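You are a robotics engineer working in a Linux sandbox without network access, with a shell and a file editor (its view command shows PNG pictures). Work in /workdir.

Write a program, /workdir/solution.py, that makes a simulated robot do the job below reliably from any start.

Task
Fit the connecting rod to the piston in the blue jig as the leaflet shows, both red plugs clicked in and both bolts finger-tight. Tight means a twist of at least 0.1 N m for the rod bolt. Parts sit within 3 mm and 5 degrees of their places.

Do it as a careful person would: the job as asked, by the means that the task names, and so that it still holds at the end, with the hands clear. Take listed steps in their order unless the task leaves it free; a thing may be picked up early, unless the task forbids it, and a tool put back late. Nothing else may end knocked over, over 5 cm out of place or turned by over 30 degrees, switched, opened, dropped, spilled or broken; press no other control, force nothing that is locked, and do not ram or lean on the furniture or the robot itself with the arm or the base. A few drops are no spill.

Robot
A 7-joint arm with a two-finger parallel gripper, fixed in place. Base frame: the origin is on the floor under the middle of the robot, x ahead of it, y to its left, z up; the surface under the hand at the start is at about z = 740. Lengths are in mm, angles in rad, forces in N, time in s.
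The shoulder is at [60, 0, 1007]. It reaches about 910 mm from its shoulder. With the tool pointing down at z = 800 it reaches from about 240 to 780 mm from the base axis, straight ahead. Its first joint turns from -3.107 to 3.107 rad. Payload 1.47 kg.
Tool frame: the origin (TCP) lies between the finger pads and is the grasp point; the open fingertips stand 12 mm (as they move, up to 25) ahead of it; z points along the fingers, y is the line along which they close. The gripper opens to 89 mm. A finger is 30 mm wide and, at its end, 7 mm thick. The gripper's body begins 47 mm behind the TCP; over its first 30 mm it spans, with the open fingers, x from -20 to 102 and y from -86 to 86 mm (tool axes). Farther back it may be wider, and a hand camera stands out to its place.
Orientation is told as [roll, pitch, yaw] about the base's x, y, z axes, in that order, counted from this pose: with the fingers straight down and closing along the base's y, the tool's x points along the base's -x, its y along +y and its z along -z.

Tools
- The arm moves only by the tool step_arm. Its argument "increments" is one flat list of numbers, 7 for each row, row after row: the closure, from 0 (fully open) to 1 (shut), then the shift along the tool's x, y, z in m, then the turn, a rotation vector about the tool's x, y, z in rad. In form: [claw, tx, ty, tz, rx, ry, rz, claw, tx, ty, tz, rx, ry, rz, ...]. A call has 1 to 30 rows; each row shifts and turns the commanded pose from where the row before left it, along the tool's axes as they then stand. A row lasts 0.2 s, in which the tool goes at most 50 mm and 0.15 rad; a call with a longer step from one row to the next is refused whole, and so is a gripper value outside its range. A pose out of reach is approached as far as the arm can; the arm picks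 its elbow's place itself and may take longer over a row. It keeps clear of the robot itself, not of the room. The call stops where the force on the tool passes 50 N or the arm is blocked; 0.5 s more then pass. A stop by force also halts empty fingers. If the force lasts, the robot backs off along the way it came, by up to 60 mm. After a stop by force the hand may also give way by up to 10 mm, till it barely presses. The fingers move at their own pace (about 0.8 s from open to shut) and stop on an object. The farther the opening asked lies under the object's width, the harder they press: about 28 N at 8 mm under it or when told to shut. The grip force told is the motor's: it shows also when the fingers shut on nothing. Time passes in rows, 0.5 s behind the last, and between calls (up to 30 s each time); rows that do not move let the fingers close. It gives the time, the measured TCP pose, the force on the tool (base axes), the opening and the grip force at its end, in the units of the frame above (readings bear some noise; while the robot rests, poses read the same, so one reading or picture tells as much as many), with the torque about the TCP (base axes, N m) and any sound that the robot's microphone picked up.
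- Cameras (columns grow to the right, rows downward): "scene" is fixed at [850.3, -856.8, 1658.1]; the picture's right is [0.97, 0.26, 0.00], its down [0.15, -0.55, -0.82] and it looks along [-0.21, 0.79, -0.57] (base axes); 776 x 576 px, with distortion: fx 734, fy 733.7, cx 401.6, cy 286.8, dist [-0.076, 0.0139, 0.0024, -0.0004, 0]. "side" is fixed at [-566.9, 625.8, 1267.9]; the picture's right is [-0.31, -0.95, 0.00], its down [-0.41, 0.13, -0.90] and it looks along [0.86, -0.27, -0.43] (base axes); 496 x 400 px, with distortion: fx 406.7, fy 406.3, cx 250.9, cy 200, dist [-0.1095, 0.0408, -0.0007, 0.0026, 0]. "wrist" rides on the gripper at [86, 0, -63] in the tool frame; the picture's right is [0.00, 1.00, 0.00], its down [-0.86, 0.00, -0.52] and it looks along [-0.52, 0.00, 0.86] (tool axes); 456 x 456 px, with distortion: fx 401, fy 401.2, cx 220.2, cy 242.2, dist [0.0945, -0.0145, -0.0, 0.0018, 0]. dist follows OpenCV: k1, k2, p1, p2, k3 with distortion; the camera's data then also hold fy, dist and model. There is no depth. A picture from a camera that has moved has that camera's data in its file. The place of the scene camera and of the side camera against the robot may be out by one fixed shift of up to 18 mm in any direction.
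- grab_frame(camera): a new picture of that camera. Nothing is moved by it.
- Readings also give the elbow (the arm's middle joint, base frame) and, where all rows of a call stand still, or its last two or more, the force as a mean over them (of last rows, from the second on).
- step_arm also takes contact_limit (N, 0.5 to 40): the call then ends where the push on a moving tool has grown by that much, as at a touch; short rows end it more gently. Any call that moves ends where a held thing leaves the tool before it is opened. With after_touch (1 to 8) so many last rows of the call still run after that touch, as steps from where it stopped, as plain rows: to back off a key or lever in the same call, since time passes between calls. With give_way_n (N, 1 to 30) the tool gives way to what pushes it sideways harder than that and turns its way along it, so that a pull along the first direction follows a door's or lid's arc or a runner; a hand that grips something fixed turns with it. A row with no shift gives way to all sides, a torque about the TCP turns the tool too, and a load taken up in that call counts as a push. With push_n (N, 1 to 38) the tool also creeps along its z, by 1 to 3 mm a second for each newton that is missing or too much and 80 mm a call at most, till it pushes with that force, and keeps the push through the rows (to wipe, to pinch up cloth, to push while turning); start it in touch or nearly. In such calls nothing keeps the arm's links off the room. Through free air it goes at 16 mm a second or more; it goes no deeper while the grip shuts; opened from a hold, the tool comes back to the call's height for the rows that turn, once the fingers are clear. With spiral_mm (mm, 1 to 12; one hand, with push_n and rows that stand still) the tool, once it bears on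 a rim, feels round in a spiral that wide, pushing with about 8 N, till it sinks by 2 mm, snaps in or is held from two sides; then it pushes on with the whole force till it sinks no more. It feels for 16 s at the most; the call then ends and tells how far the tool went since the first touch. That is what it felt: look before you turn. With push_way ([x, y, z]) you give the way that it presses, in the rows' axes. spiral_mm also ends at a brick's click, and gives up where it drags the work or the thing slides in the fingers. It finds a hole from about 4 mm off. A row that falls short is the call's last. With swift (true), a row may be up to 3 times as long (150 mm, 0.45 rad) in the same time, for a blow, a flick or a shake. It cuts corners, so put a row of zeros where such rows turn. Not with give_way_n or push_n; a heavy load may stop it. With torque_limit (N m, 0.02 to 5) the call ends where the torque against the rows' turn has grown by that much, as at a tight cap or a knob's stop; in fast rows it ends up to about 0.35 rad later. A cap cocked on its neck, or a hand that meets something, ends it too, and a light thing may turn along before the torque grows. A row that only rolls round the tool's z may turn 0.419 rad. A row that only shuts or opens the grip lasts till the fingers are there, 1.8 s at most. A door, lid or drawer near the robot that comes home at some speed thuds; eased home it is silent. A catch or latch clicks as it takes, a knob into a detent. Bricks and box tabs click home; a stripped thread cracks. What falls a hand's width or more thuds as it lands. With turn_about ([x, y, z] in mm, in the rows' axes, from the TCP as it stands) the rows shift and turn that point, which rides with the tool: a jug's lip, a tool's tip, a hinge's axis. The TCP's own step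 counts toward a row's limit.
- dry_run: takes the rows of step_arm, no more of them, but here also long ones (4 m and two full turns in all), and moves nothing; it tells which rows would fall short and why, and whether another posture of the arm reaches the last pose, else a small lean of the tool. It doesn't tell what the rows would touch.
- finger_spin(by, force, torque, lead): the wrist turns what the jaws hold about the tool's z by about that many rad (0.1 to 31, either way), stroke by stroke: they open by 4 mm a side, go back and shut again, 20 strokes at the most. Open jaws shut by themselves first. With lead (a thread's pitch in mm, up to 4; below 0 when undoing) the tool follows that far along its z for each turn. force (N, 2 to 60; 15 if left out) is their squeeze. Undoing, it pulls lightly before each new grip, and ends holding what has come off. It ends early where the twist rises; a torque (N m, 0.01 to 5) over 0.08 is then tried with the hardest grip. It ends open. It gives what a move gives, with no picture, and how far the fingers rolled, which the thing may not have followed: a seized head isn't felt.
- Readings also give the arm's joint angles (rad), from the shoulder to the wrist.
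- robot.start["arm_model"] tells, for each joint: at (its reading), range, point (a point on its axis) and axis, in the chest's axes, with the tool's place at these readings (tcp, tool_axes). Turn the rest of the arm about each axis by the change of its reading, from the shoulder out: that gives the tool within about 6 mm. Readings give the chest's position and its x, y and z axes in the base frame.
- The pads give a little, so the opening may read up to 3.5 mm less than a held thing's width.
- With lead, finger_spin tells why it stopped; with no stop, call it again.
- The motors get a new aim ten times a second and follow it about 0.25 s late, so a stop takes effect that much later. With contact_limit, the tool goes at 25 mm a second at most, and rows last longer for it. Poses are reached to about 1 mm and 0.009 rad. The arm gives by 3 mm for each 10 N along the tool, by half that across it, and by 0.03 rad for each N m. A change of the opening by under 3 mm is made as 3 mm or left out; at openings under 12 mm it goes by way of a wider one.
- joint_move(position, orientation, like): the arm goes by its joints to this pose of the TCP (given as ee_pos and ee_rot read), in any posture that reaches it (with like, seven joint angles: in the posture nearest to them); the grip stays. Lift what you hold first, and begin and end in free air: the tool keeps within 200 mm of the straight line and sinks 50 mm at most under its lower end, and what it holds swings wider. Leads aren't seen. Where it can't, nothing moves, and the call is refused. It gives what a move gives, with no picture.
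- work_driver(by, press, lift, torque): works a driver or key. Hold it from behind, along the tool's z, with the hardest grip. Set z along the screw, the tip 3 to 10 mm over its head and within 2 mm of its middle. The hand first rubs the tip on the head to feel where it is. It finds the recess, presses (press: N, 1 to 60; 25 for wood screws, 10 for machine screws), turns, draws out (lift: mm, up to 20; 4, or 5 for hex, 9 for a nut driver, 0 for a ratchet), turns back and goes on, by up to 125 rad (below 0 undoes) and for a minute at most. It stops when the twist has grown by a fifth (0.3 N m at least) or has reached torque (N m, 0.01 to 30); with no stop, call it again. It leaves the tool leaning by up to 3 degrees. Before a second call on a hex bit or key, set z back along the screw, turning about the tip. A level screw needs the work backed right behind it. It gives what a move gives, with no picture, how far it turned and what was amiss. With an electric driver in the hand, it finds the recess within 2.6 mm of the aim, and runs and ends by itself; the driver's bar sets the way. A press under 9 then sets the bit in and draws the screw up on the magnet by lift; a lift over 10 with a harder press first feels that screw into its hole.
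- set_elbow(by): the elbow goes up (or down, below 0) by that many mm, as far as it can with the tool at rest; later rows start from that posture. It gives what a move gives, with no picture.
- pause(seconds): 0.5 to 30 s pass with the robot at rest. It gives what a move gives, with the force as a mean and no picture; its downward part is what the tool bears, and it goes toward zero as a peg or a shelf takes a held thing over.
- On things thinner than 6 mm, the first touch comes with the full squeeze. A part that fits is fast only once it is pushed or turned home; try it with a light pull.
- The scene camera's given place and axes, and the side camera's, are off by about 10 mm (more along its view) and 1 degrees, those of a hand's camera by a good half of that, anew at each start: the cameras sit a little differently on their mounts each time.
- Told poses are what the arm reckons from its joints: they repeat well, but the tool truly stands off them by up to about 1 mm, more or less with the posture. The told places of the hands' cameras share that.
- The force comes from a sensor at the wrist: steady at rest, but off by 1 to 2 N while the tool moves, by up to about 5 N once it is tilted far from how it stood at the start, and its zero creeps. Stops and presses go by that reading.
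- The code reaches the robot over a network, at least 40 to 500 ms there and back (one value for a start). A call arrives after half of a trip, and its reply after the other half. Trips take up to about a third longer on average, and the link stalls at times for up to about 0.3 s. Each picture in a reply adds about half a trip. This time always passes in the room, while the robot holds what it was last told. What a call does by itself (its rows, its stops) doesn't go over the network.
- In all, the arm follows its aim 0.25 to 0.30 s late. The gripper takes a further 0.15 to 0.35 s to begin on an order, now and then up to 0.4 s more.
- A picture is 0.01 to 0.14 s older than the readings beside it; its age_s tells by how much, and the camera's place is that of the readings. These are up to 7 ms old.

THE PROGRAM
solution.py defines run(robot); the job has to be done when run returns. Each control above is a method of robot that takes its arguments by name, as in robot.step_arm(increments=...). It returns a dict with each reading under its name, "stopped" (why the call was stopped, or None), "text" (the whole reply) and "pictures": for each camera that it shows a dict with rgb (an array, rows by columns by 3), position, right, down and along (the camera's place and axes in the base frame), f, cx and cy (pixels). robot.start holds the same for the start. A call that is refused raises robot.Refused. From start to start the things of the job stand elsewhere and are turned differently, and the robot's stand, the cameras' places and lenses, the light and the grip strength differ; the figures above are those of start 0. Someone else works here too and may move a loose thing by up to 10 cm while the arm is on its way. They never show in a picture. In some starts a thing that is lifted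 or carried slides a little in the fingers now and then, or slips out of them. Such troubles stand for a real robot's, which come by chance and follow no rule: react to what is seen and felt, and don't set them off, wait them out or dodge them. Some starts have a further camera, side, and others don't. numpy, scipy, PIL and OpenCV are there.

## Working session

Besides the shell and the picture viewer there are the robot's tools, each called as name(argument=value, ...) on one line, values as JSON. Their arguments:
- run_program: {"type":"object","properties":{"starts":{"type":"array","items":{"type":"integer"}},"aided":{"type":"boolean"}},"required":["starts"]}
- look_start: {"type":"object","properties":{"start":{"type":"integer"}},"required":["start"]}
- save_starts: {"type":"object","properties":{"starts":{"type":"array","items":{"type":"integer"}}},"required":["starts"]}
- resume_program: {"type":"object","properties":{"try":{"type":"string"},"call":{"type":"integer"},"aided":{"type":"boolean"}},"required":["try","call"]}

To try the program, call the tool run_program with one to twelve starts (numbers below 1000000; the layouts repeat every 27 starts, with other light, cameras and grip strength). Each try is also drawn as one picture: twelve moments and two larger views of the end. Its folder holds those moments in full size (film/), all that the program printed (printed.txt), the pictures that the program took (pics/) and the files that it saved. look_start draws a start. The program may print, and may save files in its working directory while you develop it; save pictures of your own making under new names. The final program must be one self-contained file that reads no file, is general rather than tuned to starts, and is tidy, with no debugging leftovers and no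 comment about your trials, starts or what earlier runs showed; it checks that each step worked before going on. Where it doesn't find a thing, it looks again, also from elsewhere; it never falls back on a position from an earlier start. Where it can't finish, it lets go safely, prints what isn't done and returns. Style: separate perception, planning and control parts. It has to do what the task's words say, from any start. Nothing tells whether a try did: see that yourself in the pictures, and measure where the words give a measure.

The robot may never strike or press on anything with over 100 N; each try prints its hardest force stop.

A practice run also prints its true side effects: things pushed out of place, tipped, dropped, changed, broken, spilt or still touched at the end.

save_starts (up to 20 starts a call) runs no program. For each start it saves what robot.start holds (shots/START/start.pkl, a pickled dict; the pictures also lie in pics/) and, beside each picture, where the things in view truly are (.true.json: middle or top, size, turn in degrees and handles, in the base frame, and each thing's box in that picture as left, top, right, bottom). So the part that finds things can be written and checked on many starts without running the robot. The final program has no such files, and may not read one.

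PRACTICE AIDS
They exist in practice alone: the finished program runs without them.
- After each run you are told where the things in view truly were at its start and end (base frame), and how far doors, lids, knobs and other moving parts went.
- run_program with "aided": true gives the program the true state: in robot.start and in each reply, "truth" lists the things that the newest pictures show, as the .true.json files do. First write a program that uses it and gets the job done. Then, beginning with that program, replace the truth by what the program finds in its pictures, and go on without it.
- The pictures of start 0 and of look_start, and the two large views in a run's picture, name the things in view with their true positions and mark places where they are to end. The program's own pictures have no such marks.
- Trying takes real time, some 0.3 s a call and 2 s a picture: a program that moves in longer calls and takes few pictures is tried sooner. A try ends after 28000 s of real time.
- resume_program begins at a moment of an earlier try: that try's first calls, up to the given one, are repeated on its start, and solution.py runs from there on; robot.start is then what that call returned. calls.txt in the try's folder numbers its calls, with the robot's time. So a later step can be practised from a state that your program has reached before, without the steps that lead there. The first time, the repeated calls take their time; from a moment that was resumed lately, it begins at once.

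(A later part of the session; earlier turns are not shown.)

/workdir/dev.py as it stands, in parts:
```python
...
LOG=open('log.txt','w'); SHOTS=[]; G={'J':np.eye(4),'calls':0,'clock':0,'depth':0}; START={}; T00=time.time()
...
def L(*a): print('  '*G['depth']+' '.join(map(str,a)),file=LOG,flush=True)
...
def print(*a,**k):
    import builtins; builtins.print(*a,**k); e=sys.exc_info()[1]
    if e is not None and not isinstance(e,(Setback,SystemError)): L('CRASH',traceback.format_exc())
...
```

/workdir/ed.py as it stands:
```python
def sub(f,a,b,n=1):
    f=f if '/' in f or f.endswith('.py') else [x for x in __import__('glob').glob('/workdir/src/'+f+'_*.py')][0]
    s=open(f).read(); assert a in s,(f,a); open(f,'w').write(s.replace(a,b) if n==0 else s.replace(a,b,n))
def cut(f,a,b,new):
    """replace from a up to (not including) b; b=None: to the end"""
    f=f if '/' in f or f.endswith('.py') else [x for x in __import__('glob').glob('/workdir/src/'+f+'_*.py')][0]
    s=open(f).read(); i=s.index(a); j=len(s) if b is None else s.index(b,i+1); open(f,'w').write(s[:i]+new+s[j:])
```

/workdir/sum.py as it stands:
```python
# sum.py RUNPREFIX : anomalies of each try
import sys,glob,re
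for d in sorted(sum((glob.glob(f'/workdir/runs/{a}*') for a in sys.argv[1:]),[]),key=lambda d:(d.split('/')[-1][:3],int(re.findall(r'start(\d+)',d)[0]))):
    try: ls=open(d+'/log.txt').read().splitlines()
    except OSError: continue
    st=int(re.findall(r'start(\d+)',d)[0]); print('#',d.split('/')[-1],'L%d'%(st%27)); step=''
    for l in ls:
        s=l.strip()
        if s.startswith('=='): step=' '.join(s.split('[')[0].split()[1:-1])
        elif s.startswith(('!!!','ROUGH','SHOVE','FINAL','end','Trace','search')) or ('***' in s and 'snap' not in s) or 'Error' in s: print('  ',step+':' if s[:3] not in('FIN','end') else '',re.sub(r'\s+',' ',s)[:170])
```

```bash
cd /workdir; cat dev.py; cat mk.sh; python sum.py 060 2>&1 | cut -c1-220 | head -120
```

```text
# ---- development only ----
import pickle,json,time,traceback,sys
LOG=open('log.txt','w'); SHOTS=[]; G={'J':np.eye(4),'calls':0,'clock':0,'depth':0}; START={}; T00=time.time()
np.set_printoptions(precision=2,suppress=True,linewidth=170)
def L(*a): print('  '*G['depth']+' '.join(map(str,a)),file=LOG,flush=True)
def rel(J,T):
    D=inv(J)@T; return '%s r%s'%(D[:3,3].round(1),np.degrees(rotvec(D[:3,:3])).round(1))
def at(p): return apply(inv(G['J']),p).round(1)
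def desc(T):
    D=inv(G['J'])@T; return '%s tilt %.0f lean %.0f cam %.0f'%(D[:3,3].round(1),np.degrees(np.arccos(np.clip(-D[2,2],-1,1))),np.degrees(np.arcsin(D[2,1])),np.degrees(heading(D[:3,0])))
def pdesc(p): return '%s %s %s %.2f'%(p.kind.name,at(p.T[:3,3]),'lying' if p.lying else 'z%s'%(G['J'][:3,:3].T@p.T[:3,2]).round(2),p.share)
def wrap(owner,name,after=None,before=None,nest=False):
    f=getattr(owner,name) if owner else globals()[name]
    def g(*a,**k):
        pre=before(*a,**k) if before else None
        G['depth']+=nest; t=time.process_time()
        try: r=f(*a,**k)
        finally: G['depth']-=nest
        G['dt']=time.process_time()-t
        try: after and after(r,pre,*a,**k)
        except SystemError: raise
        except Exception as e: L('log error',name,repr(e))
        return r
    setattr(owner,name,g) if owner else globals().__setitem__(name,g)
def shot(v,_,arm,mount):
    f=sys._getframe(2); tag=[]
    while f and len(tag)<2:
        if f.f_code.co_name not in('picture','<listcomp>','g','tour','close_look'): tag.append(f.f_code.co_name)
        f=f.f_back
    v.tag='%d %s'%(len(SHOTS),' '.join(tag)); v.n=len(SHOTS)
    SHOTS.append(dict(jpg=cv2.imencode('.png',v.rgb)[1],lens=dict(f=v.focal[0],fy=v.focal[1],cx=v.centre[0],cy=v.centre[1],dist=v.dist,position=v.told[:3,3],right=v.told[:3,0],down=v.told[:3,1],along=v.told[:3,2]),tag=v.tag,tool=v.tool,opening=v.opening,mount=mount,truth=G.get('truth'),call=G['calls'],
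        bodies=[(next(k for k,m in MESHES.items() if m is b.mesh),b.T) for b in G['lookout'].scene.bodies()] if G.get('lookout') and G['lookout'].scene else [], load=G.get('handler') and G['handler'].load and (G['handler'].load.kind.name,G['handler'].load.hold)))
MESHES={'jig':JIG,'piston':PISTON,'stand':STAND,'wide':WIDE_BOARD,'narrow':NARROW_BOARD,'leaflet':LEAFLET,**{k.name:k.mesh for k in STOCK}}
def N(): return '[c%d p%d]'%(G['calls'],len(SHOTS)-1)
def st(a): return '%s F%s op %.1f %s'%(at(a.T[:3,3]),(a.force@G['J'][:3,:3]).round(1),a.opening,(a.stopped or '').split(': ')[-1][:45])
wrap(Arm,'picture',shot)
def noted(r,_,a,reply):
    G['clock']=reply.get('clock',0); G['moment']=reply.get('moment')
    for l in reply.get('text','').split('\n'):
        if l.startswith('heard'): L('***',l,N())
wrap(Arm,'_note',noted)
wrap(Arm,'slide',lambda r,_,a,goal,step,touch: r or L('touch',touch,st(a),'to go %.1f'%gap(a.T,goal)[0],N()))
wrap(Arm,'feel_in',lambda r,p,a,way,f,s: L('spiral',f,s,'moved',((a.T[:3,3]-p)@G['J'][:3,:3]).round(1),st(a),N()),lambda a,*k:a.T[:3,3])
wrap(Arm,'screw',lambda r,_,a,*k: L('screw',r,G.get('rolled'),st(a),N()))
wrap(Arm,'stroke',lambda r,p,a,*k: L('stroke',r,'q7 %.2f'%a.q[6],st(a),'%.1f s real %.0f'%(G['clock']-p[0],time.time()-p[1])),lambda *a:(G['clock'],time.time()))
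wrap(Arm,'true_up',lambda r,p,a: (p[0]>.8 or p[1]>.012) and L('true_up %.1f %.3f -> %.1f %.3f'%(*p,*gap(a.T,a.aim))),lambda a:gap(a.T,a.aim))
wrap(Router,'route',lambda r,_,*a: (r is None or G['dt']>1.5) and L('route',''.join('L' if l[2] else 'J' for l in r) if r else None,'%.0fs'%G['dt']))
wrap(Lookout,'__init__',lambda r,_,s,a: G.update(lookout=s)); wrap(Handler,'__init__',lambda r,_,s,*a: G.update(handler=s))
wrap(Scene,'__init__',lambda r,_,s,jig: G.update(J=jig))
wrap(None,'calibrated',lambda r,_,m,j,V,*a: len(V)>4 and L('cal',rel(j,r[1]),'mount',rel(np.eye(4),r[0]),len(V)))
wrap(Scene,'chart_fixtures',lambda r,_,s,V: L('fixtures',*['%s %s'%(k,at(b.T[:3,3]).round()[:2]) for k,b in s.fixtures.items()],'%.0fs'%G['dt']))
wrap(Scene,'review',lambda r,p,s,V: L('review',len(V),'new:','; '.join(pdesc(x) for x in s.loose if x not in p),'doubts',[at(x).round()[:2].tolist() for x in r],'lacking',[k.name for k in s.lacking()],'%.0fs'%G['dt'],N()),lambda s,V:list(s.loose),True)
wrap(Scene,'confirm',lambda r,p,s,part,V: L('confirm',r,pdesc(part),'by %.1f mm %.1f deg'%tuple(np.array(part.kind.misfit(p,part.T))*[1,57.3]),N()),lambda s,part,V:part.T)
wrap(Lookout,'search',None,lambda s,k,around=None: L('search',k and k.name,None if around is None else at(around)),True)
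for n_ in('by_grips','anyhow'): wrap(Transfer,n_,lambda r,_,t,n_=n_: L('plan' if n_=='by_grips' else 'ROUGH',r and (desc(r[0].tool),'w %.1f op %.0f'%(r[0].width,r[0].opening),'' if r[1] is t.place.seat else 'STAGE %s'%at(r[1].T[:3,3])),'%.0fs'%G['dt']))
wrap(None,'plan_shove',lambda r,*a: L('SHOVE',pdesc(a[2]),r and (desc(r[1]),r[0].opening,(r[3]@G['J'][:3,:2]).round()),'%.0fs'%G['dt']))
wrap(Handler,'pick',lambda r,p,h,part,V,v: L('picked op %.1f refit %.1f mm %.1f deg'%(h.arm.opening,*np.array(part.kind.misfit(inv(v.hold),inv(h.load.hold)))*[1,57.3]),N()),lambda h,part,*a:part.T)
wrap(Handler,'carry',lambda v,_,h,seat: L('carried',desc(v.tool),'gap',v.gap,'op',v.opening,N()))
wrap(None,'shell_roll',lambda r,_,seat,*a: L('ROLL %.1f'%math.degrees(r),TR(SHELL,apply(seat.T,SHELL.mesh.middle)),'%.0fs'%G['dt'],N()))
wrap(None,'in_hand',lambda r,_,part,view,*a: L('pads %.2f'%r.share,(drift(inv(view.tool)@r.T,inv(view.tool)@part.T,part.mesh.middle)*[1,1,1,57.3,57.3,57.3]).round(1)[::2][:2],'%.1f deg'%(57.3*drift(inv(view.tool)@r.T,inv(view.tool)@part.T,part.mesh.middle)[4]),TR(part.kind,r.middle),'p%d'%view.n))
wrap(None,'common_shift',lambda r,*a: L('jig seen',(r@G['J'][:3,:3]).round(1)))
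wrap(Handler,'advance',lambda r,_,h,*a: L('advanced short %.1f'%r,st(h.arm),N()))
wrap(Handler,'leave',lambda r,_,h,*a: L('left',st(h.arm),N()))
wrap(Handler,'recover',None,lambda h: h.load and L('recover',st(h.arm),N()))
wrap(None,'seated',lambda r,_,seat,*a: L('check %.2f'%r.share,rel(pose(seat.T[:3,3],G['J'][:3,:3]),pose(r.T[:3,3],r.T[:3,:3]@seat.T[:3,:3].T@G['J'][:3,:3])),TR(seat.kind,r.middle),N()))
NAMES={ROD:'connecting rod',CAP:'rod bearing cap',PIN:'gudgeon pin',SHELL:'bearing shell',CORE:'yellow transit core',SLEEVE:'dowel sleeve',PLUG:'red pin plug',BOLT:'rod bolt'}
def TR(kind,p):
    c=[t for t in G.get('truth') or [] if t['name']==NAMES[kind]]
    if not c: return ''
    t=min(c,key=lambda t:np.linalg.norm(t['centre']-p)); return 'true %s tilt %s'%(((t['centre']-p)@G['J'][:3,:3]).round(0),t.get('tilt'))
def FINAL():
    s=G['lookout'].scene
    if s and G.get('seen'): L('FINAL',*['%s %s/%s;'%(n,((t['centre']-p.middle)@G['J'][:3,:3]).round(0).astype(int),t.get('tilt')) for n,p in s.fitted.items() for t in sorted([t for t in G['seen'].get(NAMES[p.kind],[])],key=lambda t:np.linalg.norm(t['centre']-p.middle))[:1] if p.kind in(SHELL,CORE,PIN)])
def fitting(j,name,seat,b):
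    G['depth']=0; L('==',name,b,N(),'clock %.0f real %.0f cpu %.0f'%(G['clock'],time.time()-T00,time.process_time()))
    pickle.dump(dict(state=snapshot(j)),open('state_%d.pkl'%G['calls'],'wb'))
def snapshot(j):
    s=j.scene; P=lambda p:(p.kind.name,p.T,p.share,p.lying)
    return dict(jig=s.jig,white=s.white,mount=j.lookout.mount,fixtures={k:b.T for k,b in s.fixtures.items()},loose=[P(p) for p in s.loose],fitted={k:P(p) for k,p in s.fitted.items()},to_do=list(j.to_do),aim=j.arm.aim,asked=j.arm.asked,start=START)
wrap(Job,'fit',None,fitting,True)
def setback(r,_,s,*a):
    L('!!!',*a,N()); G['fails']=G.get('fails',0)+1
    if 'is to be seen' in a[0] or G['fails']>14: raise SystemError('dev stop')
wrap(Setback,'__init__',setback)
_run=run
def print(*a,**k):
    import builtins; builtins.print(*a,**k); e=sys.exc_info()[1]
    if e is not None and not isinstance(e,(Setback,SystemError)): L('CRASH',traceback.format_exc())
def run(robot):
    START.update({k:v for k,v in robot.start.items() if k!='pictures'}); G['truth']=robot.start.get('truth')
    def spy(f):
        def g(**k):
            G['calls']+=1; r=f(**k); G['truth']=r.get('truth',G['truth']); G['rolled']=r.get('fingers rolled')
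            for t in r.get('truth') or []:
                if t['name']=='bearing shell' and np.linalg.norm(at(np.array(t['centre']))-[0,0,209])<6 and t['tilt']!=G.get('tilt'):
                    G['tilt']=t['tilt']; L('TILT',180-t['tilt'],sys._getframe(2).f_code.co_name,sys._getframe(3).f_code.co_name,N())
            for n in {t['name'] for t in r.get('truth') or []}: G.setdefault('seen',{})[n]=[t for t in r['truth'] if t['name']==n]
            return r
        return g
    for n in('step_arm','joint_move','grab_frame','finger_spin'): setattr(robot,n,spy(getattr(robot,n)))
    try:
        if 'RESUME' not in globals(): _run(robot)
        else:
            S=pickle.load(open(RESUME,'rb'))['state']; START.update(S['start']); K={k.name:k for k in STOCK}; G['calls']=int(RESUME.split('_')[-1][:-4])
            r=robot.pause(seconds=.5); robot.start={**S['start'],**r,'pictures':robot.grab_frame(camera='wrist')['pictures']}
            def P(n,*a): return Part(K[n],*a)
            arm=Arm(robot); arm.aim,arm.asked=(S['aim'],S['asked']) if gap(arm.T,S['aim'])[0]<4 else (arm.T,arm.opening); lo=Lookout(arm); lo.mount=S['mount']; lo.camera.T=lo.camera.told@lo.mount; s=lo.scene=Scene(S['jig']); s.white=S['white']
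            s.fixtures={k:Body(MESHES[k.split()[0]],T) for k,T in S['fixtures'].items()}; s.loose=[P(*p) for p in S['loose']]; s.fitted={k:P(*p) for k,p in S['fitted'].items()}
            job=Job(arm,lo); job.to_do={k:v for k,v in job.seats.items() if k in S['to_do'][:STEPS]}; globals().get('experiment',lambda j:0)(job); job.work(); job.withdraw(); print('left',list(job.to_do))
    except SystemError: print('dev stop')
    except Exception as e: L(traceback.format_exc()); print('CRASH',repr(e))
    finally:
        G['depth']=0; FINAL(); L('end',N(),'clock %.0f real %.0f cpu %.0f'%(G['clock'],time.time()-T00,time.process_time()))
        pickle.dump(dict(shots=SHOTS,start=START,jig=G['J'],mount=G['lookout'].mount),open('shots.pkl','wb'))
wrap(None,'is_stuck',lambda r,_,s,p: G['dt']>6 and L('SHOVE? stuck',r,pdesc(p),'%.0fs'%G['dt']))
wrap(Handler,'holds_firmly',lambda r,_,h: r or L('!!! not firm',gap(h.load.hold,h.load.origin.hold),N()))
# mk.sh [RUN CALL [STEPS [experiment.py]]] : dev build, optionally resuming from a saved state
cat src/*.py dev.py > solution.py
if [ -n "$1" ]; then echo "RESUME='$(ls -d /workdir/runs/$1*/state_$2.pkl | tail -1)'; STEPS=${3:-20}" >> solution.py; fi
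if [ -n "$4" ]; then cat $4 >> solution.py; fi
python -m pyflakes solution.py 2>/dev/null | head
# 060_start111 L3
    FINAL pin [1 0 0]/4; lower shell [0 0 0]/2; core [ 0 0 -2]/8; upper shell [ 1 -1 -1]/178;
    end [c649 p124] clock 1280 real 1329 cpu 155
# 060_start112 L4
   rod: SHOVE? stuck False bolt [-271.5 126.9 8.4] lying 0.49 22s
   front bolt: ROUGH ('[-284. 124.8 28.9] tilt 16 lean -1 cam -80', 'w 52.0 op 56', 'STAGE [411.6 -76.1 8.2]') 20s
    FINAL pin [-1 0 0]/4; lower shell [-1 0 0]/0; core [-1 0 -1]/12; upper shell [-3 0 0]/180;
    end [c634 p123] clock 1254 real 1439 cpu 207
# 060_start114 L6
   rod: SHOVE? stuck False bolt [-178.8 -114.7 16.2] lying 0.56 35s
   front sleeve: search sleeve [ 19.1 -108.4 6. ]
   front sleeve: *** heard: thud [c312 p66]
   front sleeve: !!! the arm was stopped on its way (stopped in row 28: the held thing left the tool) [c312 p66]
   front sleeve: search sleeve [ -6.2 -64.1 251.3]
   rear bolt: ROUGH ('[-191.4 -91.2 38.4] tilt 9 lean -5 cam 126', 'w 8.0 op 12', 'STAGE [427.7 -68.8 8.2]') 33s
    FINAL pin [ 0 -1 0]/3; lower shell [-2 0 0]/3; core [-2 0 -2]/13; upper shell [-2 -1 -1]/177;
    end [c746 p144] clock 1538 real 1602 cpu 237
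# 060_start115 L7
   : !!! the arm found no way (it found no way there; nothing moved) [c77 p18]
   : Traceback (most recent call last):
   : Traceback (most recent call last):
   : Traceback (most recent call last):
   : Traceback (most recent call last):
   : Traceback (most recent call last):
   : Traceback (most recent call last):
   : Traceback (most recent call last):
   : Traceback (most recent call last):
   : Traceback (most recent call last):
   : Traceback (most recent call last):
   : Traceback (most recent call last):
   : Traceback (most recent call last):
   : Traceback (most recent call last):
   : Traceback (most recent call last):
   : Traceback (most recent call last):
   : Traceback (most recent call last):
   : Traceback (most recent call last):
   : Traceback (most recent call last):
   : Traceback (most recent call last):
   : Traceback (most recent call last):
   : Traceback (most recent call last):
   : Traceback (most recent call last):
   : Traceback (most recent call last):
   : Traceback (most recent call last):
   : Traceback (most recent call last):
   : Traceback (most recent call last):
   : Traceback (most recent call last):
   : Traceback (most recent call last):
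   : Traceback (most recent call last):
   : Traceback (most recent call last):
   : Traceback (most recent call last):
   : Traceback (most recent call last):
   : Traceback (most recent call last):
   : Traceback (most recent call last):
   : Traceback (most recent call last):
   : Traceback (most recent call last):
   : Traceback (most recent call last):
   : Traceback (most recent call last):
   : Traceback (most recent call last):
   : Traceback (most recent call last):
   : Traceback (most recent call last):
   : Traceback (most recent call last):
   : Traceback (most recent call last):
   : Traceback (most recent call last):
   : Traceback (most recent call last):
   : Traceback (most recent call last):
   : Traceback (most recent call last):
   : Traceback (most recent call last):
   : Traceback (most recent call last):
   : Traceback (most recent call last):
   : Traceback (most recent call last):
   : Traceback (most recent call last):
   : Traceback (most recent call last):
   : Traceback (most recent call last):
   : Traceback (most recent call last):
   : Traceback (most recent call last):
   : Traceback (most recent call last):
   : Traceback (most recent call last):
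   : Traceback (most recent call last):
   : Traceback (most recent call last):
   : Traceback (most recent call last):
   : Traceback (most recent call last):
   : Traceback (most recent call last):
   : Traceback (most recent call last):
   : Traceback (most recent call last):
   : Traceback (most recent call last):
   : Traceback (most recent call last):
   : Traceback (most recent call last):
   : Traceback (most recent call last):
   : Traceback (most recent call last):
   : Traceback (most recent call last):
   : Traceback (most recent call last):
   : Traceback (most recent call last):
   : Traceback (most recent call last):
   : Traceback (most recent call last):
   : Traceback (most recent call last):
   : Traceback (most recent call last):
   : Traceback (most recent call last):
   : Traceback (most recent call last):
   : Traceback (most recent call last):
   : Traceback (most recent call last):
   : Traceback (most recent call last):
   : Traceback (most recent call last):
   : Traceback (most recent call last):
   : Traceback (most recent call last):
   : Traceback (most recent call last):
   : Traceback (most recent call last):
   : Traceback (most recent call last):
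   : Traceback (most recent call last):
   : Traceback (most recent call last):
   : Traceback (most recent call last):
   : Traceback (most recent call last):
   : Traceback (most recent call last):
   : Traceback (most recent call last):
   : Traceback (most recent call last):
   : Traceback (most recent call last):
   : Traceback (most recent call last):
   : Traceback (most recent call last):
   : Traceback (most recent call last):
   : Traceback (most recent call last):
   : Traceback (most recent call last):
```

```bash
cd /workdir; ls runs/060_start115; head -c 5000 runs/060_start115/log.txt; echo; echo ----; head -c 3000 runs/060_start115/printed.txt
```

```text
calls.txt
film
film.png
log.txt
pics
printed.txt
solution.py
!!! the arm found no way (it found no way there; nothing moved) [c77 p18]
CRASH Traceback (most recent call last):
  File "solution.py", line 2342, in swing
    self._note(self.robot.joint_move(position=T[:3, 3].tolist(), orientation=angles.tolist(),
               ~~~~~~~~~~~~~~~~~~~~~^^^^^^^^^^^^^^^^^^^^^^^^^^^^^^^^^^^^^^^^^^^^^^^^^^^^^^^^^
                                     like=q.tolist()))
                                     ^^^^^^^^^^^^^^^^
  File "solution.py", line 3012, in g
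    G['calls']+=1; r=f(**k); G['truth']=r.get('truth',G['truth']); G['rolled']=r.get('fingers rolled')
                     ~^^^^^
           ~~~~~~~~~~~~^^
Refused: it found no way there; nothing moved

During handling of the above exception, another exception occurred:

Traceback (most recent call last):
  File "solution.py", line 2342, in swing
    self._note(self.robot.joint_move(position=T[:3, 3].tolist(), orientation=angles.tolist(),
               ~~~~~~~~~~~~~~~~~~~~~^^^^^^^^^^^^^^^^^^^^^^^^^^^^^^^^^^^^^^^^^^^^^^^^^^^^^^^^^
  File "solution.py", line 3012, in g
    G['calls']+=1; r=f(**k); G['truth']=r.get('truth',G['truth']); G['rolled']=r.get('fingers rolled')
                     ~^^^^^
Refused: it found no way there; nothing moved

During handling of the above exception, another exception occurred:

Traceback (most recent call last):
  File "solution.py", line 2342, in swing
    self._note(self.robot.joint_move(position=T[:3, 3].tolist(), orientation=angles.tolist(),
               ~~~~~~~~~~~~~~~~~~~~~^^^^^^^^^^^^^^^^^^^^^^^^^^^^^^^^^^^^^^^^^^^^^^^^^^^^^^^^^
  File "solution.py", line 3012, in g
    G['calls']+=1; r=f(**k); G['truth']=r.get('truth',G['truth']); G['rolled']=r.get('fingers rolled')
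                     ~^^^^^
Refused: it found no way there; nothing moved

CRASH Traceback (most recent call last):
  File "solution.py", line 2342, in swing
    self._note(self.robot.joint_move(position=T[:3, 3].tolist(), orientation=angles.tolist(),
               ~~~~~~~~~~~~~~~~~~~~~^^^^^^^^^^^^^^^^^^^^^^^^^^^^^^^^^^^^^^^^^^^^^^^^^^^^^^^^^
                                     like=q.tolist()))
                                     ^^^^^^^^^^^^^^^^
  File "solution.py", line 3012, in g
    G['calls']+=1; r=f(**k); G['truth']=r.get('truth',G['truth']); G['rolled']=r.get('fingers rolled')
                     ~^^^^^
           ~~~~~~~~~~~~^^
Refused: it found no way there; nothing moved

During handling of the above exception, another exception occurred:

Traceback (most recent call last):
  File "solution.py", line 2342, in swing
    self._note(self.robot.joint_move(position=T[:3, 3].tolist(), orientation=angles.tolist(),
               ~~~~~~~~~~~~~~~~~~~~~^^^^^^^^^^^^^^^^^^^^^^^^^^^^^^^^^^^^^^^^^^^^^^^^^^^^^^^^^
  File "solution.py", line 3012, in g
    G['calls']+=1; r=f(**k); G['truth']=r.get('truth',G['truth']); G['rolled']=r.get('fingers rolled')
                     ~^^^^^
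Refused: it found no way there; nothing moved

During handling of the above exception, another exception occurred:

Traceback (most recent call last):
  File "solution.py", line 2342, in swing
    self._note(self.robot.joint_move(position=T[:3, 3].tolist(), orientation=angles.tolist(),
               ~~~~~~~~~~~~~~~~~~~~~^^^^^^^^^^^^^^^^^^^^^^^^^^^^^^^^^^^^^^^^^^^^^^^^^^^^^^^^^
  File "solution.py", line 3012, in g
    G['calls']+=1; r=f(**k); G['truth']=r.get('truth',G['truth']); G['rolled']=r.get('fingers rolled')
                     ~^^^^^
----
Traceback (most recent call last):
  File "solution.py", line 2342, in swing
    self._note(self.robot.joint_move(position=T[:3, 3].tolist(), orientation=angles.tolist(),
               ~~~~~~~~~~~~~~~~~~~~~^^^^^^^^^^^^^^^^^^^^^^^^^^^^^^^^^^^^^^^^^^^^^^^^^^^^^^^^^
  File "solution.py", line 3012, in g
    G['calls']+=1; r=f(**k); G['truth']=r.get('truth',G['truth']); G['rolled']=r.get('fingers rolled')
                     ~^^^^^
Refused: it found no way there; nothing moved

During handling of the above exception, another exception occurred:

Traceback (most recent call last):
  File "solution.py", line 2342, in swing
    self._note(self.robot.joint_move(position=T[:3, 3].tolist(), orientation=angles.tolist(),
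               ~~~~~~~~~~~~~~~~~~~~~^^^^^^^^^^^^^^^^^^^^^^^^^^^^^^^^^^^^^^^^^^^^^^^^^^^^^^^^^
  File "solution.py", line 3012, in g
    G['calls']+=1; r=f(**k); G['truth']=r.get('truth',G['truth']); G['rolled']=r.get('fingers rolled')
                     ~^^^^^
Refused: it found no way there; nothing moved

During handling of the above exception, another exception occurred:

Traceback (most recent call last):
  File "solution.py", line 2342, in swing
    self._note(self.robot.joint_move(position=T[:3, 3].tolist(), orientation=angles.tolist(),
               ~~~~~~~~~~~~~~~~~~~~~^^^^^^^^^^^^^^^^^^^^^^^^^^^^^^^^^^^^^^^^^^^^^^^^^^^^^^^^^
  File "solution.py", line 3012, in g
    G['calls']+=1; r=f(**k); G['truth']=r.get('truth',G['truth']); G['rolled']=r.get('fingers rolled')
                     ~^^^^^
Refused: it found no way there; nothing moved

During handling of the above exception, another exception occurred:

Traceback (most recent call last):
  File "solution.py", line 2939, in g
    try: after and after(r,pre,*a,**k)
                   ~~~~~^^^^^^^^^^^^^^
  File "solution.py", line 3001, in setback
    L('!!!',*a,N()); G['fails']=G.get('fails',0)+1
    ~^^^^^^^^^^^^^^
  File "solution.py", line 2924, in L
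    def L(*a): print('  '*G['depth']+' '.join(map(str,a)),file=LOG,flush=True)
               ~~~~~^^^^^^^^^^^^^^^^^^^^^^^^^^^^^^^^^^^^^^^^^
```

```bash
cd /workdir; python - <<'E'
from ed import *
sub('dev.py',"def L(*a): print('  '*G['depth']+' '.join(map(str,a)),file=LOG,flush=True)","def L(*a): LOG.write('  '*G['depth']+' '.join(map(str,a))+'\\n'); LOG.flush()")
E
rm -f runs/060_start115/log.txt runs/060_start115/printed.txt; cat runs/060_start115/calls.txt | cut -c1-200 | tail -8; cat src/q1_arm.py src/q2_lookout.py
```

```text
67 113.5 s grab_frame
68 116.2 s joint_move
69 117.4 s step_arm
70 117.6 s grab_frame
71 119.7 s joint_move
72 121.6 s step_arm
73 121.8 s grab_frame
74 123.7 s joint_move
# ======================================================================================
# Control
# ======================================================================================

class Setback(Exception):
    """A step did not go as planned."""


TROUBLES = (Setback, ArithmeticError, LookupError, ValueError)


class Arm:
    """Moves the robot. `aim` is the pose that it was last told to take, `T` the one it measures."""

    FULLY_OPEN, SWEEP, FASTEST_ROLL = 88.8, 2.085, 0.418

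    def __init__(self, robot):
        self.robot, self.kinematics, self.clicks, self.bumped = robot, Kinematics(robot.start), 0, False
        self._note(robot.start)
        self.aim, self.asked = self.T, self.opening

    def _note(self, reply):
        self.T = pose(reply["ee_pos"], Rotation.from_euler("xyz", reply["ee_rot"]).as_matrix() @ TOOL_DOWN)
        self.q = np.array(reply["joint angles"])
        self.force = np.array(reply.get("mean force", reply["contact_force"]))
        self.opening, self.stopped = reply["opening"], reply.get("stopped")
        sounds = [line for line in reply.get("text", "").splitlines() if line.startswith("heard")]
        self.clicks += any("snap" in sound or "click" in sound for sound in sounds)

    def _step(self, rows, openings=None, **options):
        closures = np.clip(1 - np.array(openings or [self.asked] * len(rows)) / self.FULLY_OPEN, 0, 1)
        try:
            self._note(self.robot.step_arm(increments=np.column_stack([closures, rows]).ravel().tolist(), **options))
        except self.robot.Refused as refusal:
            raise Setback(f"a move was refused ({refusal})")

    @staticmethod
    def _row(start, end):
        D = inv(start) @ end
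        return np.concatenate([D[:3, 3] / 1000, rotvec(D[:3, :3])])

    def rest(self, rows=3):
        self._step([np.zeros(6)] * rows)

    def set_jaws(self, opening):
        self.asked = opening
        self.rest(1)

    def slide(self, goal, step, touch):
        """Goes straight to the goal, by step mm a row, or till the force has grown by touch; tells if it got there."""
        start = self.aim
        distance, angle = gap(start, goal)
        count = max(1, math.ceil(distance / step), math.ceil(angle / (0.008 * step)))
        path = [between(start, goal, i / count) for i in range(count + 1)]
        rows = [self._row(a, b) for a, b in zip(path, path[1:])]
        for first in range(0, count, 30):
            self._step(rows[first:first + 30], contact_limit=touch)
            if self.stopped:
                share = np.dot(self.T[:3, 3] - start[:3, 3], goal[:3, 3] - start[:3, 3]) / max(distance, 1e-6) ** 2
                on_line = "measured one" not in self.stopped and distance > 200 * angle
                self.aim = between(start, goal, share) if on_line else self.T
                return False
        self.aim = goal
        return True

    def shift(self, by, step, touch):
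        return self.slide(shifted(self.aim, by), step, touch)

    def true_up(self):
        """Takes out what the tool, at rest in free air, stands off its aim."""
        distance, angle = gap(self.T, self.aim)
        if (distance > 0.8 or angle > 0.012) and distance < 8 and angle < 0.1:
            self._step([self._row(self.T, self.aim), np.zeros(6), np.zeros(6)])

    def feel_in(self, way, force, spiral):
        """Presses along the way, and feels round in a spiral for the hole."""
        self._step([np.zeros(6)] * 5, push_n=force, spiral_mm=spiral, push_way=(way @ self.aim[:3, :3]).tolist())
        self.aim = self.T

    @staticmethod
    def _rolls(angle, step):
        count = max(1, math.ceil(abs(angle) / step))
        return [[0, 0, 0, 0, 0, angle / count]] * count

    def roll_to(self, reading):
        """Rolls the tool about its z till the last joint has that reading."""
        self._step(self._rolls(reading - self.q[6], self.FASTEST_ROLL))
        self.aim = self.T

    def stroke(self, grip, angle, step, torque):
        """Shuts the jaws to the grip, rolls by the angle and lets go; tells whether the twist rose to the torque."""
        rows = [np.zeros(6), *self._rolls(angle, step), np.zeros(6)]
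        self._step(rows, [grip] * (len(rows) - 1) + [self.asked], torque_limit=torque)
        self.aim, stopped = self.T, self.stopped
        if stopped:
            self.rest(1)
        return "torque" in (stopped or "")

    def _nip_up(self, width, torque):
        """Tries the full torque on a head that has begun to bear; tells whether it took it."""
        self.roll_to(min(self.q[6], 0))
        if self.stroke(width - 8, 1.5, 0.15, torque):
            return True
        self.roll_to(0)
        self._note(self.robot.finger_spin(by=2, force=15, lead=0.05, torque=torque))
        tight = "torque asked for" in (self.stopped or "")
        self.rest(1)
        return tight

    def screw(self, width, torque, strokes):
        """Runs a head of that width down by long, brisk rolls of the wrist; tells whether it took the torque."""
        reading, tight = self.q[6], False
        for _ in range(strokes):
            self.roll_to(-self.SWEEP)
            tight = self.stroke(width - 2, 2 * self.SWEEP, self.FASTEST_ROLL, 0.6 * torque) and self._nip_up(width, torque)
            if tight:
                break
        self.roll_to(reading)
        return tight

    def swing(self, goal, posture, stride=1.0):
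        """Goes by the joints to the posture, in legs short enough to keep to the checked way."""
        start = self.q
        count = max(1, math.ceil(np.max(np.abs(posture - start) * [1, 1, 1, 1, 1, 1, 0.6]) / stride))
        for i in range(1, count + 1):
            q = start + (posture - start) * i / count
            T = goal if i == count else self.kinematics.forward(q)[0][0]
            angles = Rotation.from_matrix(T[:3, :3] @ TOOL_DOWN).as_euler("xyz")
            try:
                self._note(self.robot.joint_move(position=T[:3, 3].tolist(), orientation=angles.tolist(),
                                                 like=q.tolist()))
            except self.robot.Refused as refusal:
                if stride < 0.3:
                    raise Setback(f"the arm found no way ({refusal})")
                return self.swing(goal, posture, stride / 2)
            self.aim = self.T if self.stopped else T
            if self.stopped:
                self._halt()

    def _halt(self):
        self.bumped = self.bumped or "force" in self.stopped
        raise Setback(f"the arm was stopped on its way ({self.stopped.split(';')[0]})")

    def travel(self, bodies, goal, posture, load=None):
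        """Goes to the goal by a way that keeps clear of the bodies."""
        router = Router(Space(self.kinematics, bodies), round(self.opening, 0), load)
        legs = router.route(self.q, self.aim, posture, goal)
        if legs is None:
            raise Setback("there is no free way for the arm")
        for T, q, straight in legs:
            if not straight:
                self.swing(T, q)
            elif not self.slide(T, 5.0, 12):
                self._halt()

    def picture(self, mount):
        self.rest(2)
        view = View(self.robot.grab_frame(camera="wrist")["pictures"]["wrist"], self.T, self.opening)
        view.T = view.told @ mount
        return view


class Lookout:
    """Takes the wrist camera to where it is needed, and keeps the scene up to date."""

    def __init__(self, arm):
        self.arm, self.mount, self.scene = arm, np.eye(4), None
        self.camera = View(arm.robot.start["pictures"]["wrist"], arm.T, arm.opening)

    def picture(self):
        self.camera = self.arm.picture(self.mount)
        return self.camera

    def tour(self, obstacles, points, screens, targets, distances, want, most, slants=(0, 20, 40)):
        """Pictures, aimed at the targets from the distances, that show each of the points from `want` sides."""
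        space, camera, views = Space(self.arm.kinematics, obstacles), copy.copy(self.camera), []
        camera.opening = self.arm.opening
        options = viewpoints(space, camera, targets, distances, slants)
        for T, q in plan_looks(space, camera, self.arm.q, options, points, screens, np.mean(distances[:2]), want, most):
            with contextlib.suppress(Setback):
                self.arm.travel(obstacles, T, q)
                views.append(self.picture())
        return views

    def close_look(self, body, count=2, slants=(20, 40)):
        scene = self.scene
        points = apply(body.T, thinned(body.mesh.points, body.mesh.radius))
        distances = np.array([170, 230, 310]) + max(body.mesh.radius - 35, 0)
        return self.tour(scene.obstacles(), points, scene.bodies(body), [body.middle], distances, count, count, slants)

    def _look_round_for_jig(self):
        kinematics = self.arm.kinematics
        for face in sorted(span(-1.5, 1.5, 0.5), key=lambda face: abs(face - self.arm.q[0])):
            q = np.array([face, -0.3, 0, 1.7, 0, np.pi - 1.4, 0])
            self.arm.travel([], kinematics.forward(q)[0][0], q)
            jig = rough_jig([self.picture()])
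            if jig is not None:
                return jig
        raise Setback("the blue jig is nowhere to be seen")

    def _look_over_bench(self, jig, obstacles, screens):
        return self.tour(obstacles, apply(jig, grid(span(-460, 600, 40), span(-160, 140, 50), [10])), screens,
                         apply(jig, grid(span(-400, 500, 100), (0, 70), [0])), (330, 400), 3.5, 16)

    def survey(self, use_fixed_cameras):
        """Finds the jig, the true place of the wrist camera, and all that stands on the bench."""
        pictures, self.mount = self.arm.robot.start["pictures"], np.eye(4)
        jig = rough_jig([View(picture) for picture in pictures.values()]) if use_fixed_cameras else None
        jig = self._look_round_for_jig() if jig is None else jig
        corners, middle = thinned(JIG.points, 50), np.array([0, 0, 70])
        views = self.tour([Body(UNSEEN, jig)], apply(jig, corners), [], [apply(jig, middle)], (300, 380), 4, 4)
        jig = rough_jig(views)
        if jig is None:
            raise Setback("the blue jig is not where it seemed to be")
        self.mount, jig = first_calibration(jig, views)
        views += self._look_over_bench(jig, [Body(UNSEEN, jig)], [Body(JIG, jig)])
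        self.mount, jig = calibrated(self.mount, jig, views, (6, 4, 2, 2))
        scene = Scene(jig)
        scene.chart_fixtures(views)
        if jig_evidence(jig, views) < 0.28 or "stand" not in scene.fixtures:
            raise Setback("the pictures of the jig and the rod's stand do not agree")
        close = self.tour([*scene.obstacles(), Body(LOW_THINGS, jig)], apply(jig, corners), scene.bodies(scene.jig_body),
                          apply(jig, grid([0], [0], (60, 165))), (150, 200), 4, 5, (20, 40, 60))
        self.mount, jig = calibrated(self.mount, jig, views + close, (4, 2, 2))
        self.scene = Scene(jig)
        self.scene.chart_fixtures(views + close)
        self._follow_up(self.scene.review(views + close))

    def _follow_up(self, doubts, kind=None):
        """Looks closely at unexplained spots, as long as parts (of the kind) are lacking."""
        for spot in doubts[:4]:
            if self.scene.lacking()[kind] if kind else self.scene.lacking():
                self.scene.review(self.close_look(Part(PIN, pose(spot + 12 * Z)), 3))

    def search(self, kind, around=None):
        """Looks for parts of a kind: near a place, or else all over the bench."""
        scene = self.scene
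        obstacles = [*scene.obstacles(), Body(LOW_THINGS, scene.jig)]
        if around is None:
            views = self._look_over_bench(scene.jig, obstacles, scene.bodies())
            scene.chart_fixtures(views)
        else:
            middle = apply(inv(scene.jig), around) * [1, 1, 0] + 10 * Z
            points = middle + grid(span(-120, 120, 30), span(-120, 120, 30), [0])
            points = points[in_box(points, [*BENCH[0], 0], [*BENCH[1], 20]) & (np.linalg.norm(points - middle, axis=1) < 125)]
            targets = apply(scene.jig, middle + grid((-50, 0, 50), (-50, 0, 50), [0]))
            views = self.tour(obstacles, apply(scene.jig, points), scene.bodies(), targets, (280, 350), 3.5, 6)
        self._follow_up(scene.review(views), kind)

    def locate(self, seat):
        """A loose part for the seat, freshly measured, and the views of it."""
        scene, searched = self.scene, False
        for _ in range(6):
            if scene.candidates(seat):
                part = scene.candidates(seat)[0]
                views = self.close_look(part)
                if not views or scene.confirm(part, views):
                    return part, views
                self.search(seat.kind, part.middle)
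            elif not searched:
                self.search(seat.kind)
                searched = True
        raise Setback(f"no {seat.kind.name} is to be seen")
```

```bash
cd /workdir; cat src/q3_handler.py
```

```text
class Load:
    """A part in the hand: `hold` is the tool's pose in the part's frame, `origin` the visit that picked it up."""

    def __init__(self, kind, hold, opening, origin):
        self.kind, self.hold, self.opening, self.origin = kind, hold, opening, origin

    @property
    def balls(self):
        return load_of(self.kind, self.hold)

    def part_at(self, tool):
        return Part(self.kind, tool @ inv(self.hold))


class Handler:
    """Picks parts up, carries them and sets them down. `unsure` are places where things may not lie as charted."""

    def __init__(self, arm, lookout):
        self.arm, self.lookout, self.scene, self.load, self.unsure = arm, lookout, lookout.scene, None, []

    def space(self, *without):
        return Space(self.arm.kinematics, self.scene.obstacles(*without))

    def go_aloft(self):
        """Draws the arm back, high over the bench."""
        q = np.array([heading(self.scene.jig[:3, 3]), -0.3, 0, 1.9, 0, np.pi - 1.6, 0])
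        self.arm.travel(self.scene.obstacles(), self.arm.kinematics.forward(q)[0][0], q)

    def approach(self, goal, posture, opening):
        """Brings the empty hand to the goal, with the jaws at the opening."""
        arm = self.arm
        if abs(opening - arm.opening) > 1:
            if min(self.space().margins(arm.q[None], round(jaws, 0))[0]
                   for jaws in np.linspace(arm.opening, opening, 5)[1:]) < 3:
                self.go_aloft()
            arm.set_jaws(opening)
        arm.travel(self.scene.obstacles(), goal, posture)

    def pick(self, part, views, visit):
        arm, scene, kind, others = self.arm, self.scene, part.kind, self.scene.bodies(part)
        self.approach(visit.empty, visit.empty_q, visit.opening)
        views = [*views, self.lookout.picture()]
        seen = best_fit(kind, [part.T], views[-1:], others, spread([1, 1, 1, 0.02, 0.02, 0.02]), (4, 2))
        if seen.share < 0.2 and seen.length > 15:
            raise Setback(f"the {kind.name} is no longer there")
        arm.true_up()
        if not arm.slide(visit.tool, 3, 5) and gap(arm.T, visit.tool)[0] > 2.5:
            arm.slide(visit.empty, 4, 12)
            self.unsure.append(part.middle)
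            raise Setback(f"the hand met something on its way to the {kind.name}")
        views += [self.lookout.picture()] * 2
        freedom = spread([1, 1, 0.2, 3e-4, 3e-4, 0.03] if part.lying else [1, 1, 1, 0.01, 0.01, 0.01])
        seen = best_fit(kind, [part.T], views, others, freedom, (4, 2))
        hold = clamped(kind, inv(arm.T) @ seen.T @ inv(part.T) @ visit.tool @ inv(visit.hold), visit.hold)
        arm.set_jaws(0)
        if not min(visit.width - 5, 3) < arm.opening < visit.width + 2.2:
            self.leave(visit)
            raise Setback(f"the jaws did not close on the {kind.name} as they should")
        scene.loose.remove(part)
        self.load = Load(kind, hold, arm.opening, visit)
        if not arm.shift(visit.loaded[:3, 3] - visit.tool[:3, 3], 4, 14) or not self.holds_load():
            raise Setback(f"the {kind.name} did not come up")

    def holds_load(self):
        return self.load is not None and self.arm.opening > 0.5 * self.load.opening

    def visit_with_load(self, seat, alike=None):
        seat = copy.copy(seat)
        seat.steepest += rad(8)
        return visit_with(self.space(), seat, Holds(self.load.hold, self.load.origin.width), alike)

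    def carry(self, visit):
        """Brings the load to where it goes in at the visit."""
        load = self.load
        if visit is None:
            raise Setback(f"the {load.kind.name} cannot be brought to its place as it is held")
        load.hold = visit.hold
        if np.all(np.less(gap(self.arm.aim, visit.loaded), (8, 0.12))):
            self.arm.slide(visit.loaded, 3, 12)
        else:
            self.arm.travel(self.scene.obstacles(), visit.loaded, visit.loaded_q, load.balls)
        if not self.holds_load():
            raise Setback(f"the {load.kind.name} slipped out")
        return visit

    def sight_load(self, view):
        """Corrects the hold by what the view shows of the load; tells whether it had slid markedly."""
        expected = self.load.part_at(view.tool)
        seen = in_hand(expected, view, self.scene.bodies())
        self.load.hold = inv(seen.T) @ view.tool
        distance, angle = seen.kind.misfit(seen.T, expected.T)
        return distance > 1.2 or angle > rad(2.5)

    def aim_by_sight(self, visit, view):
        """Moves the visit by as much as the view shows the jig to be off, and trues the hand up for it."""
        scene = self.scene
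        marks = [scene.jig_body, scene.piston, *(part for part in scene.fitted.values() if part.kind in (ROD, CAP))]
        visit.shift(common_shift(marks, view, scene.bodies() + ([self.load.part_at(view.tool)] if self.load else [])))
        self.arm.true_up()

    def line_up(self, seat):
        """Carries the load to its seat, and gives the visit as corrected by sight."""
        if not self.holds_load():
            raise Setback(f"the {seat.kind.name} slipped out")
        visit = self.carry(self.visit_with_load(seat))
        view = self.lookout.picture()
        if self.sight_load(view):
            anew = self.visit_with_load(seat, AS_IT_IS) or self.visit_with_load(seat)
            if anew or gap(self.load.hold, visit.hold)[1] > rad(5):
                visit, view = self.carry(anew), self.lookout.picture()
        visit.shift(apply(visit.tool @ inv(visit.hold), seat.kind.mesh.middle) - self.load.part_at(visit.tool).middle)
        self.aim_by_sight(visit, view)
        return visit

    def advance(self, visit, way, beyond, touch):
        """Goes in at the visit till a touch, at most so far beyond it; tells how far short of it the tool stays."""
        if self.short_of(visit, way) < 16 or self.arm.slide(shifted(visit.tool, -way * 14), 2.5, touch):
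            self.arm.slide(shifted(visit.tool, way * beyond), 1.2, touch)
        return self.short_of(visit, way)

    def short_of(self, visit, way):
        return (visit.tool[:3, 3] - self.arm.T[:3, 3]) @ way

    def leave(self, visit):
        self.load = None
        self.arm.set_jaws(visit.opening)
        self.arm.shift(visit.empty[:3, 3] - visit.tool[:3, 3], 4, 10)

    def set_down(self, visit):
        """Lowers the load onto what is under it and lets it go, as a loose part."""
        if self.advance(visit, -Z, 0 if visit.gap else 5, 4) > 13:
            self.arm.slide(visit.loaded, 4, 12)
            raise Setback(f"something is in the way of the {self.load.kind.name}")
        part = self.load.part_at(shifted(self.arm.T, -Z * visit.gap))
        part.share = 1.0
        self.scene.loose.append(part)
        self.leave(visit)

    def shove(self, part, wanted=None):
        """Pushes a part out of a tight place, by a shift that is wanted; tells whether there was a way to."""
        arm, load, space = self.arm, self.load, self.space(part)
        pushers = [RodEnd(load.hold, load.origin.width)] if load else [Fingertips(0.0), Fingertips(88.0)]
        plan = plan_shove(space, part, filter(wanted or np.any, roomier_shifts(space, part)), pushers)
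        if plan is None:
            return False
        pusher, start, posture, by = plan
        if load:
            arm.travel(self.scene.obstacles(), start, posture, load.balls)
            self.unsure.append(part.middle + by)
            self.rake(by)
        else:
            self.approach(start, posture, pusher.opening)
            arm.true_up()
            arm.shift(by, 2, 8)
        went = (arm.T[:3, 3] - start[:3, 3]) @ unit(by)
        part.T = shifted(part.T, unit(by) * max(went - pusher.sway, 0))
        arm.shift(-unit(by) * np.clip(went, 0, 8), 2, 15)
        return True

    def holds_firmly(self):
        """Whether the load, by the look of it, still sits in the jaws as it was taken."""
        if not self.holds_load():
            return False
        self.sight_load(self.lookout.picture())
        distance, angle = gap(self.load.hold, self.load.origin.hold)
        return distance < 3 and angle < rad(3)

    def rake(self, by):
        """Pushes with the load, a short way at a time, as long as it stays firm in the jaws."""
        legs = math.ceil(np.linalg.norm(by) / 15)
        for leg in range(legs):
            if not self.holds_firmly():
                return
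            if not leg:
                self.arm.true_up()
            if not self.arm.shift(by / legs, 2, 4.5):
                return

    def fetch(self, seat, boldness):
        """Takes a part in such a way that it can go to the seat, by way of the bench if need be."""
        onward = 0 * Z
        for _ in range(6):
            part, views = self.lookout.locate(seat)
            transfer = Transfer(self.space(part), self.scene.jig, part, seat, boldness)
            if not transfer.has_way_in:
                raise Setback("the hand cannot get at its place")
            plan = transfer.by_grips()
            if plan is None:
                plan = transfer.anyhow()
                doubtful, before = plan is None or boldness % 1 or aslant(plan[0].tool), part.middle
                if doubtful and self.shove(part, lambda by: by @ onward >= 0):
                    onward = part.middle - before
                    continue
            if plan is None:
                raise Setback(f"there is no way to take the {part.kind.name}")
            visit, goal = plan
            self.pick(part, views, visit)
            if goal is seat:
                return
            self.set_down(self.carry(self.visit_with_load(goal)))
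        raise Setback(f"no good hold on the {seat.kind.name} was found")

    def recover(self):
        """Ends with an empty hand and a true chart: puts a load back, or looks for one that was lost."""
        arm, load = self.arm, self.load
        if load is not None:
            arm.rest(4)
            if self.holds_load():
                if gap(arm.aim, load.origin.tool)[0] > gap(load.origin.loaded, load.origin.tool)[0] + 3:
                    arm.travel(self.scene.obstacles(), load.origin.loaded, load.origin.loaded_q, load.balls)
                self.set_down(load.origin)
            elif load.kind is ROD:
                self.load, self.scene.rod_fell, arm.bumped = None, True, True
            else:
                self.load = None
                self.lookout.search(load.kind, load.part_at(arm.T).middle)
        if arm.bumped:
            arm.bumped, self.unsure = False, [None]
        while self.unsure:
            self.lookout.search(None, self.unsure.pop())
```

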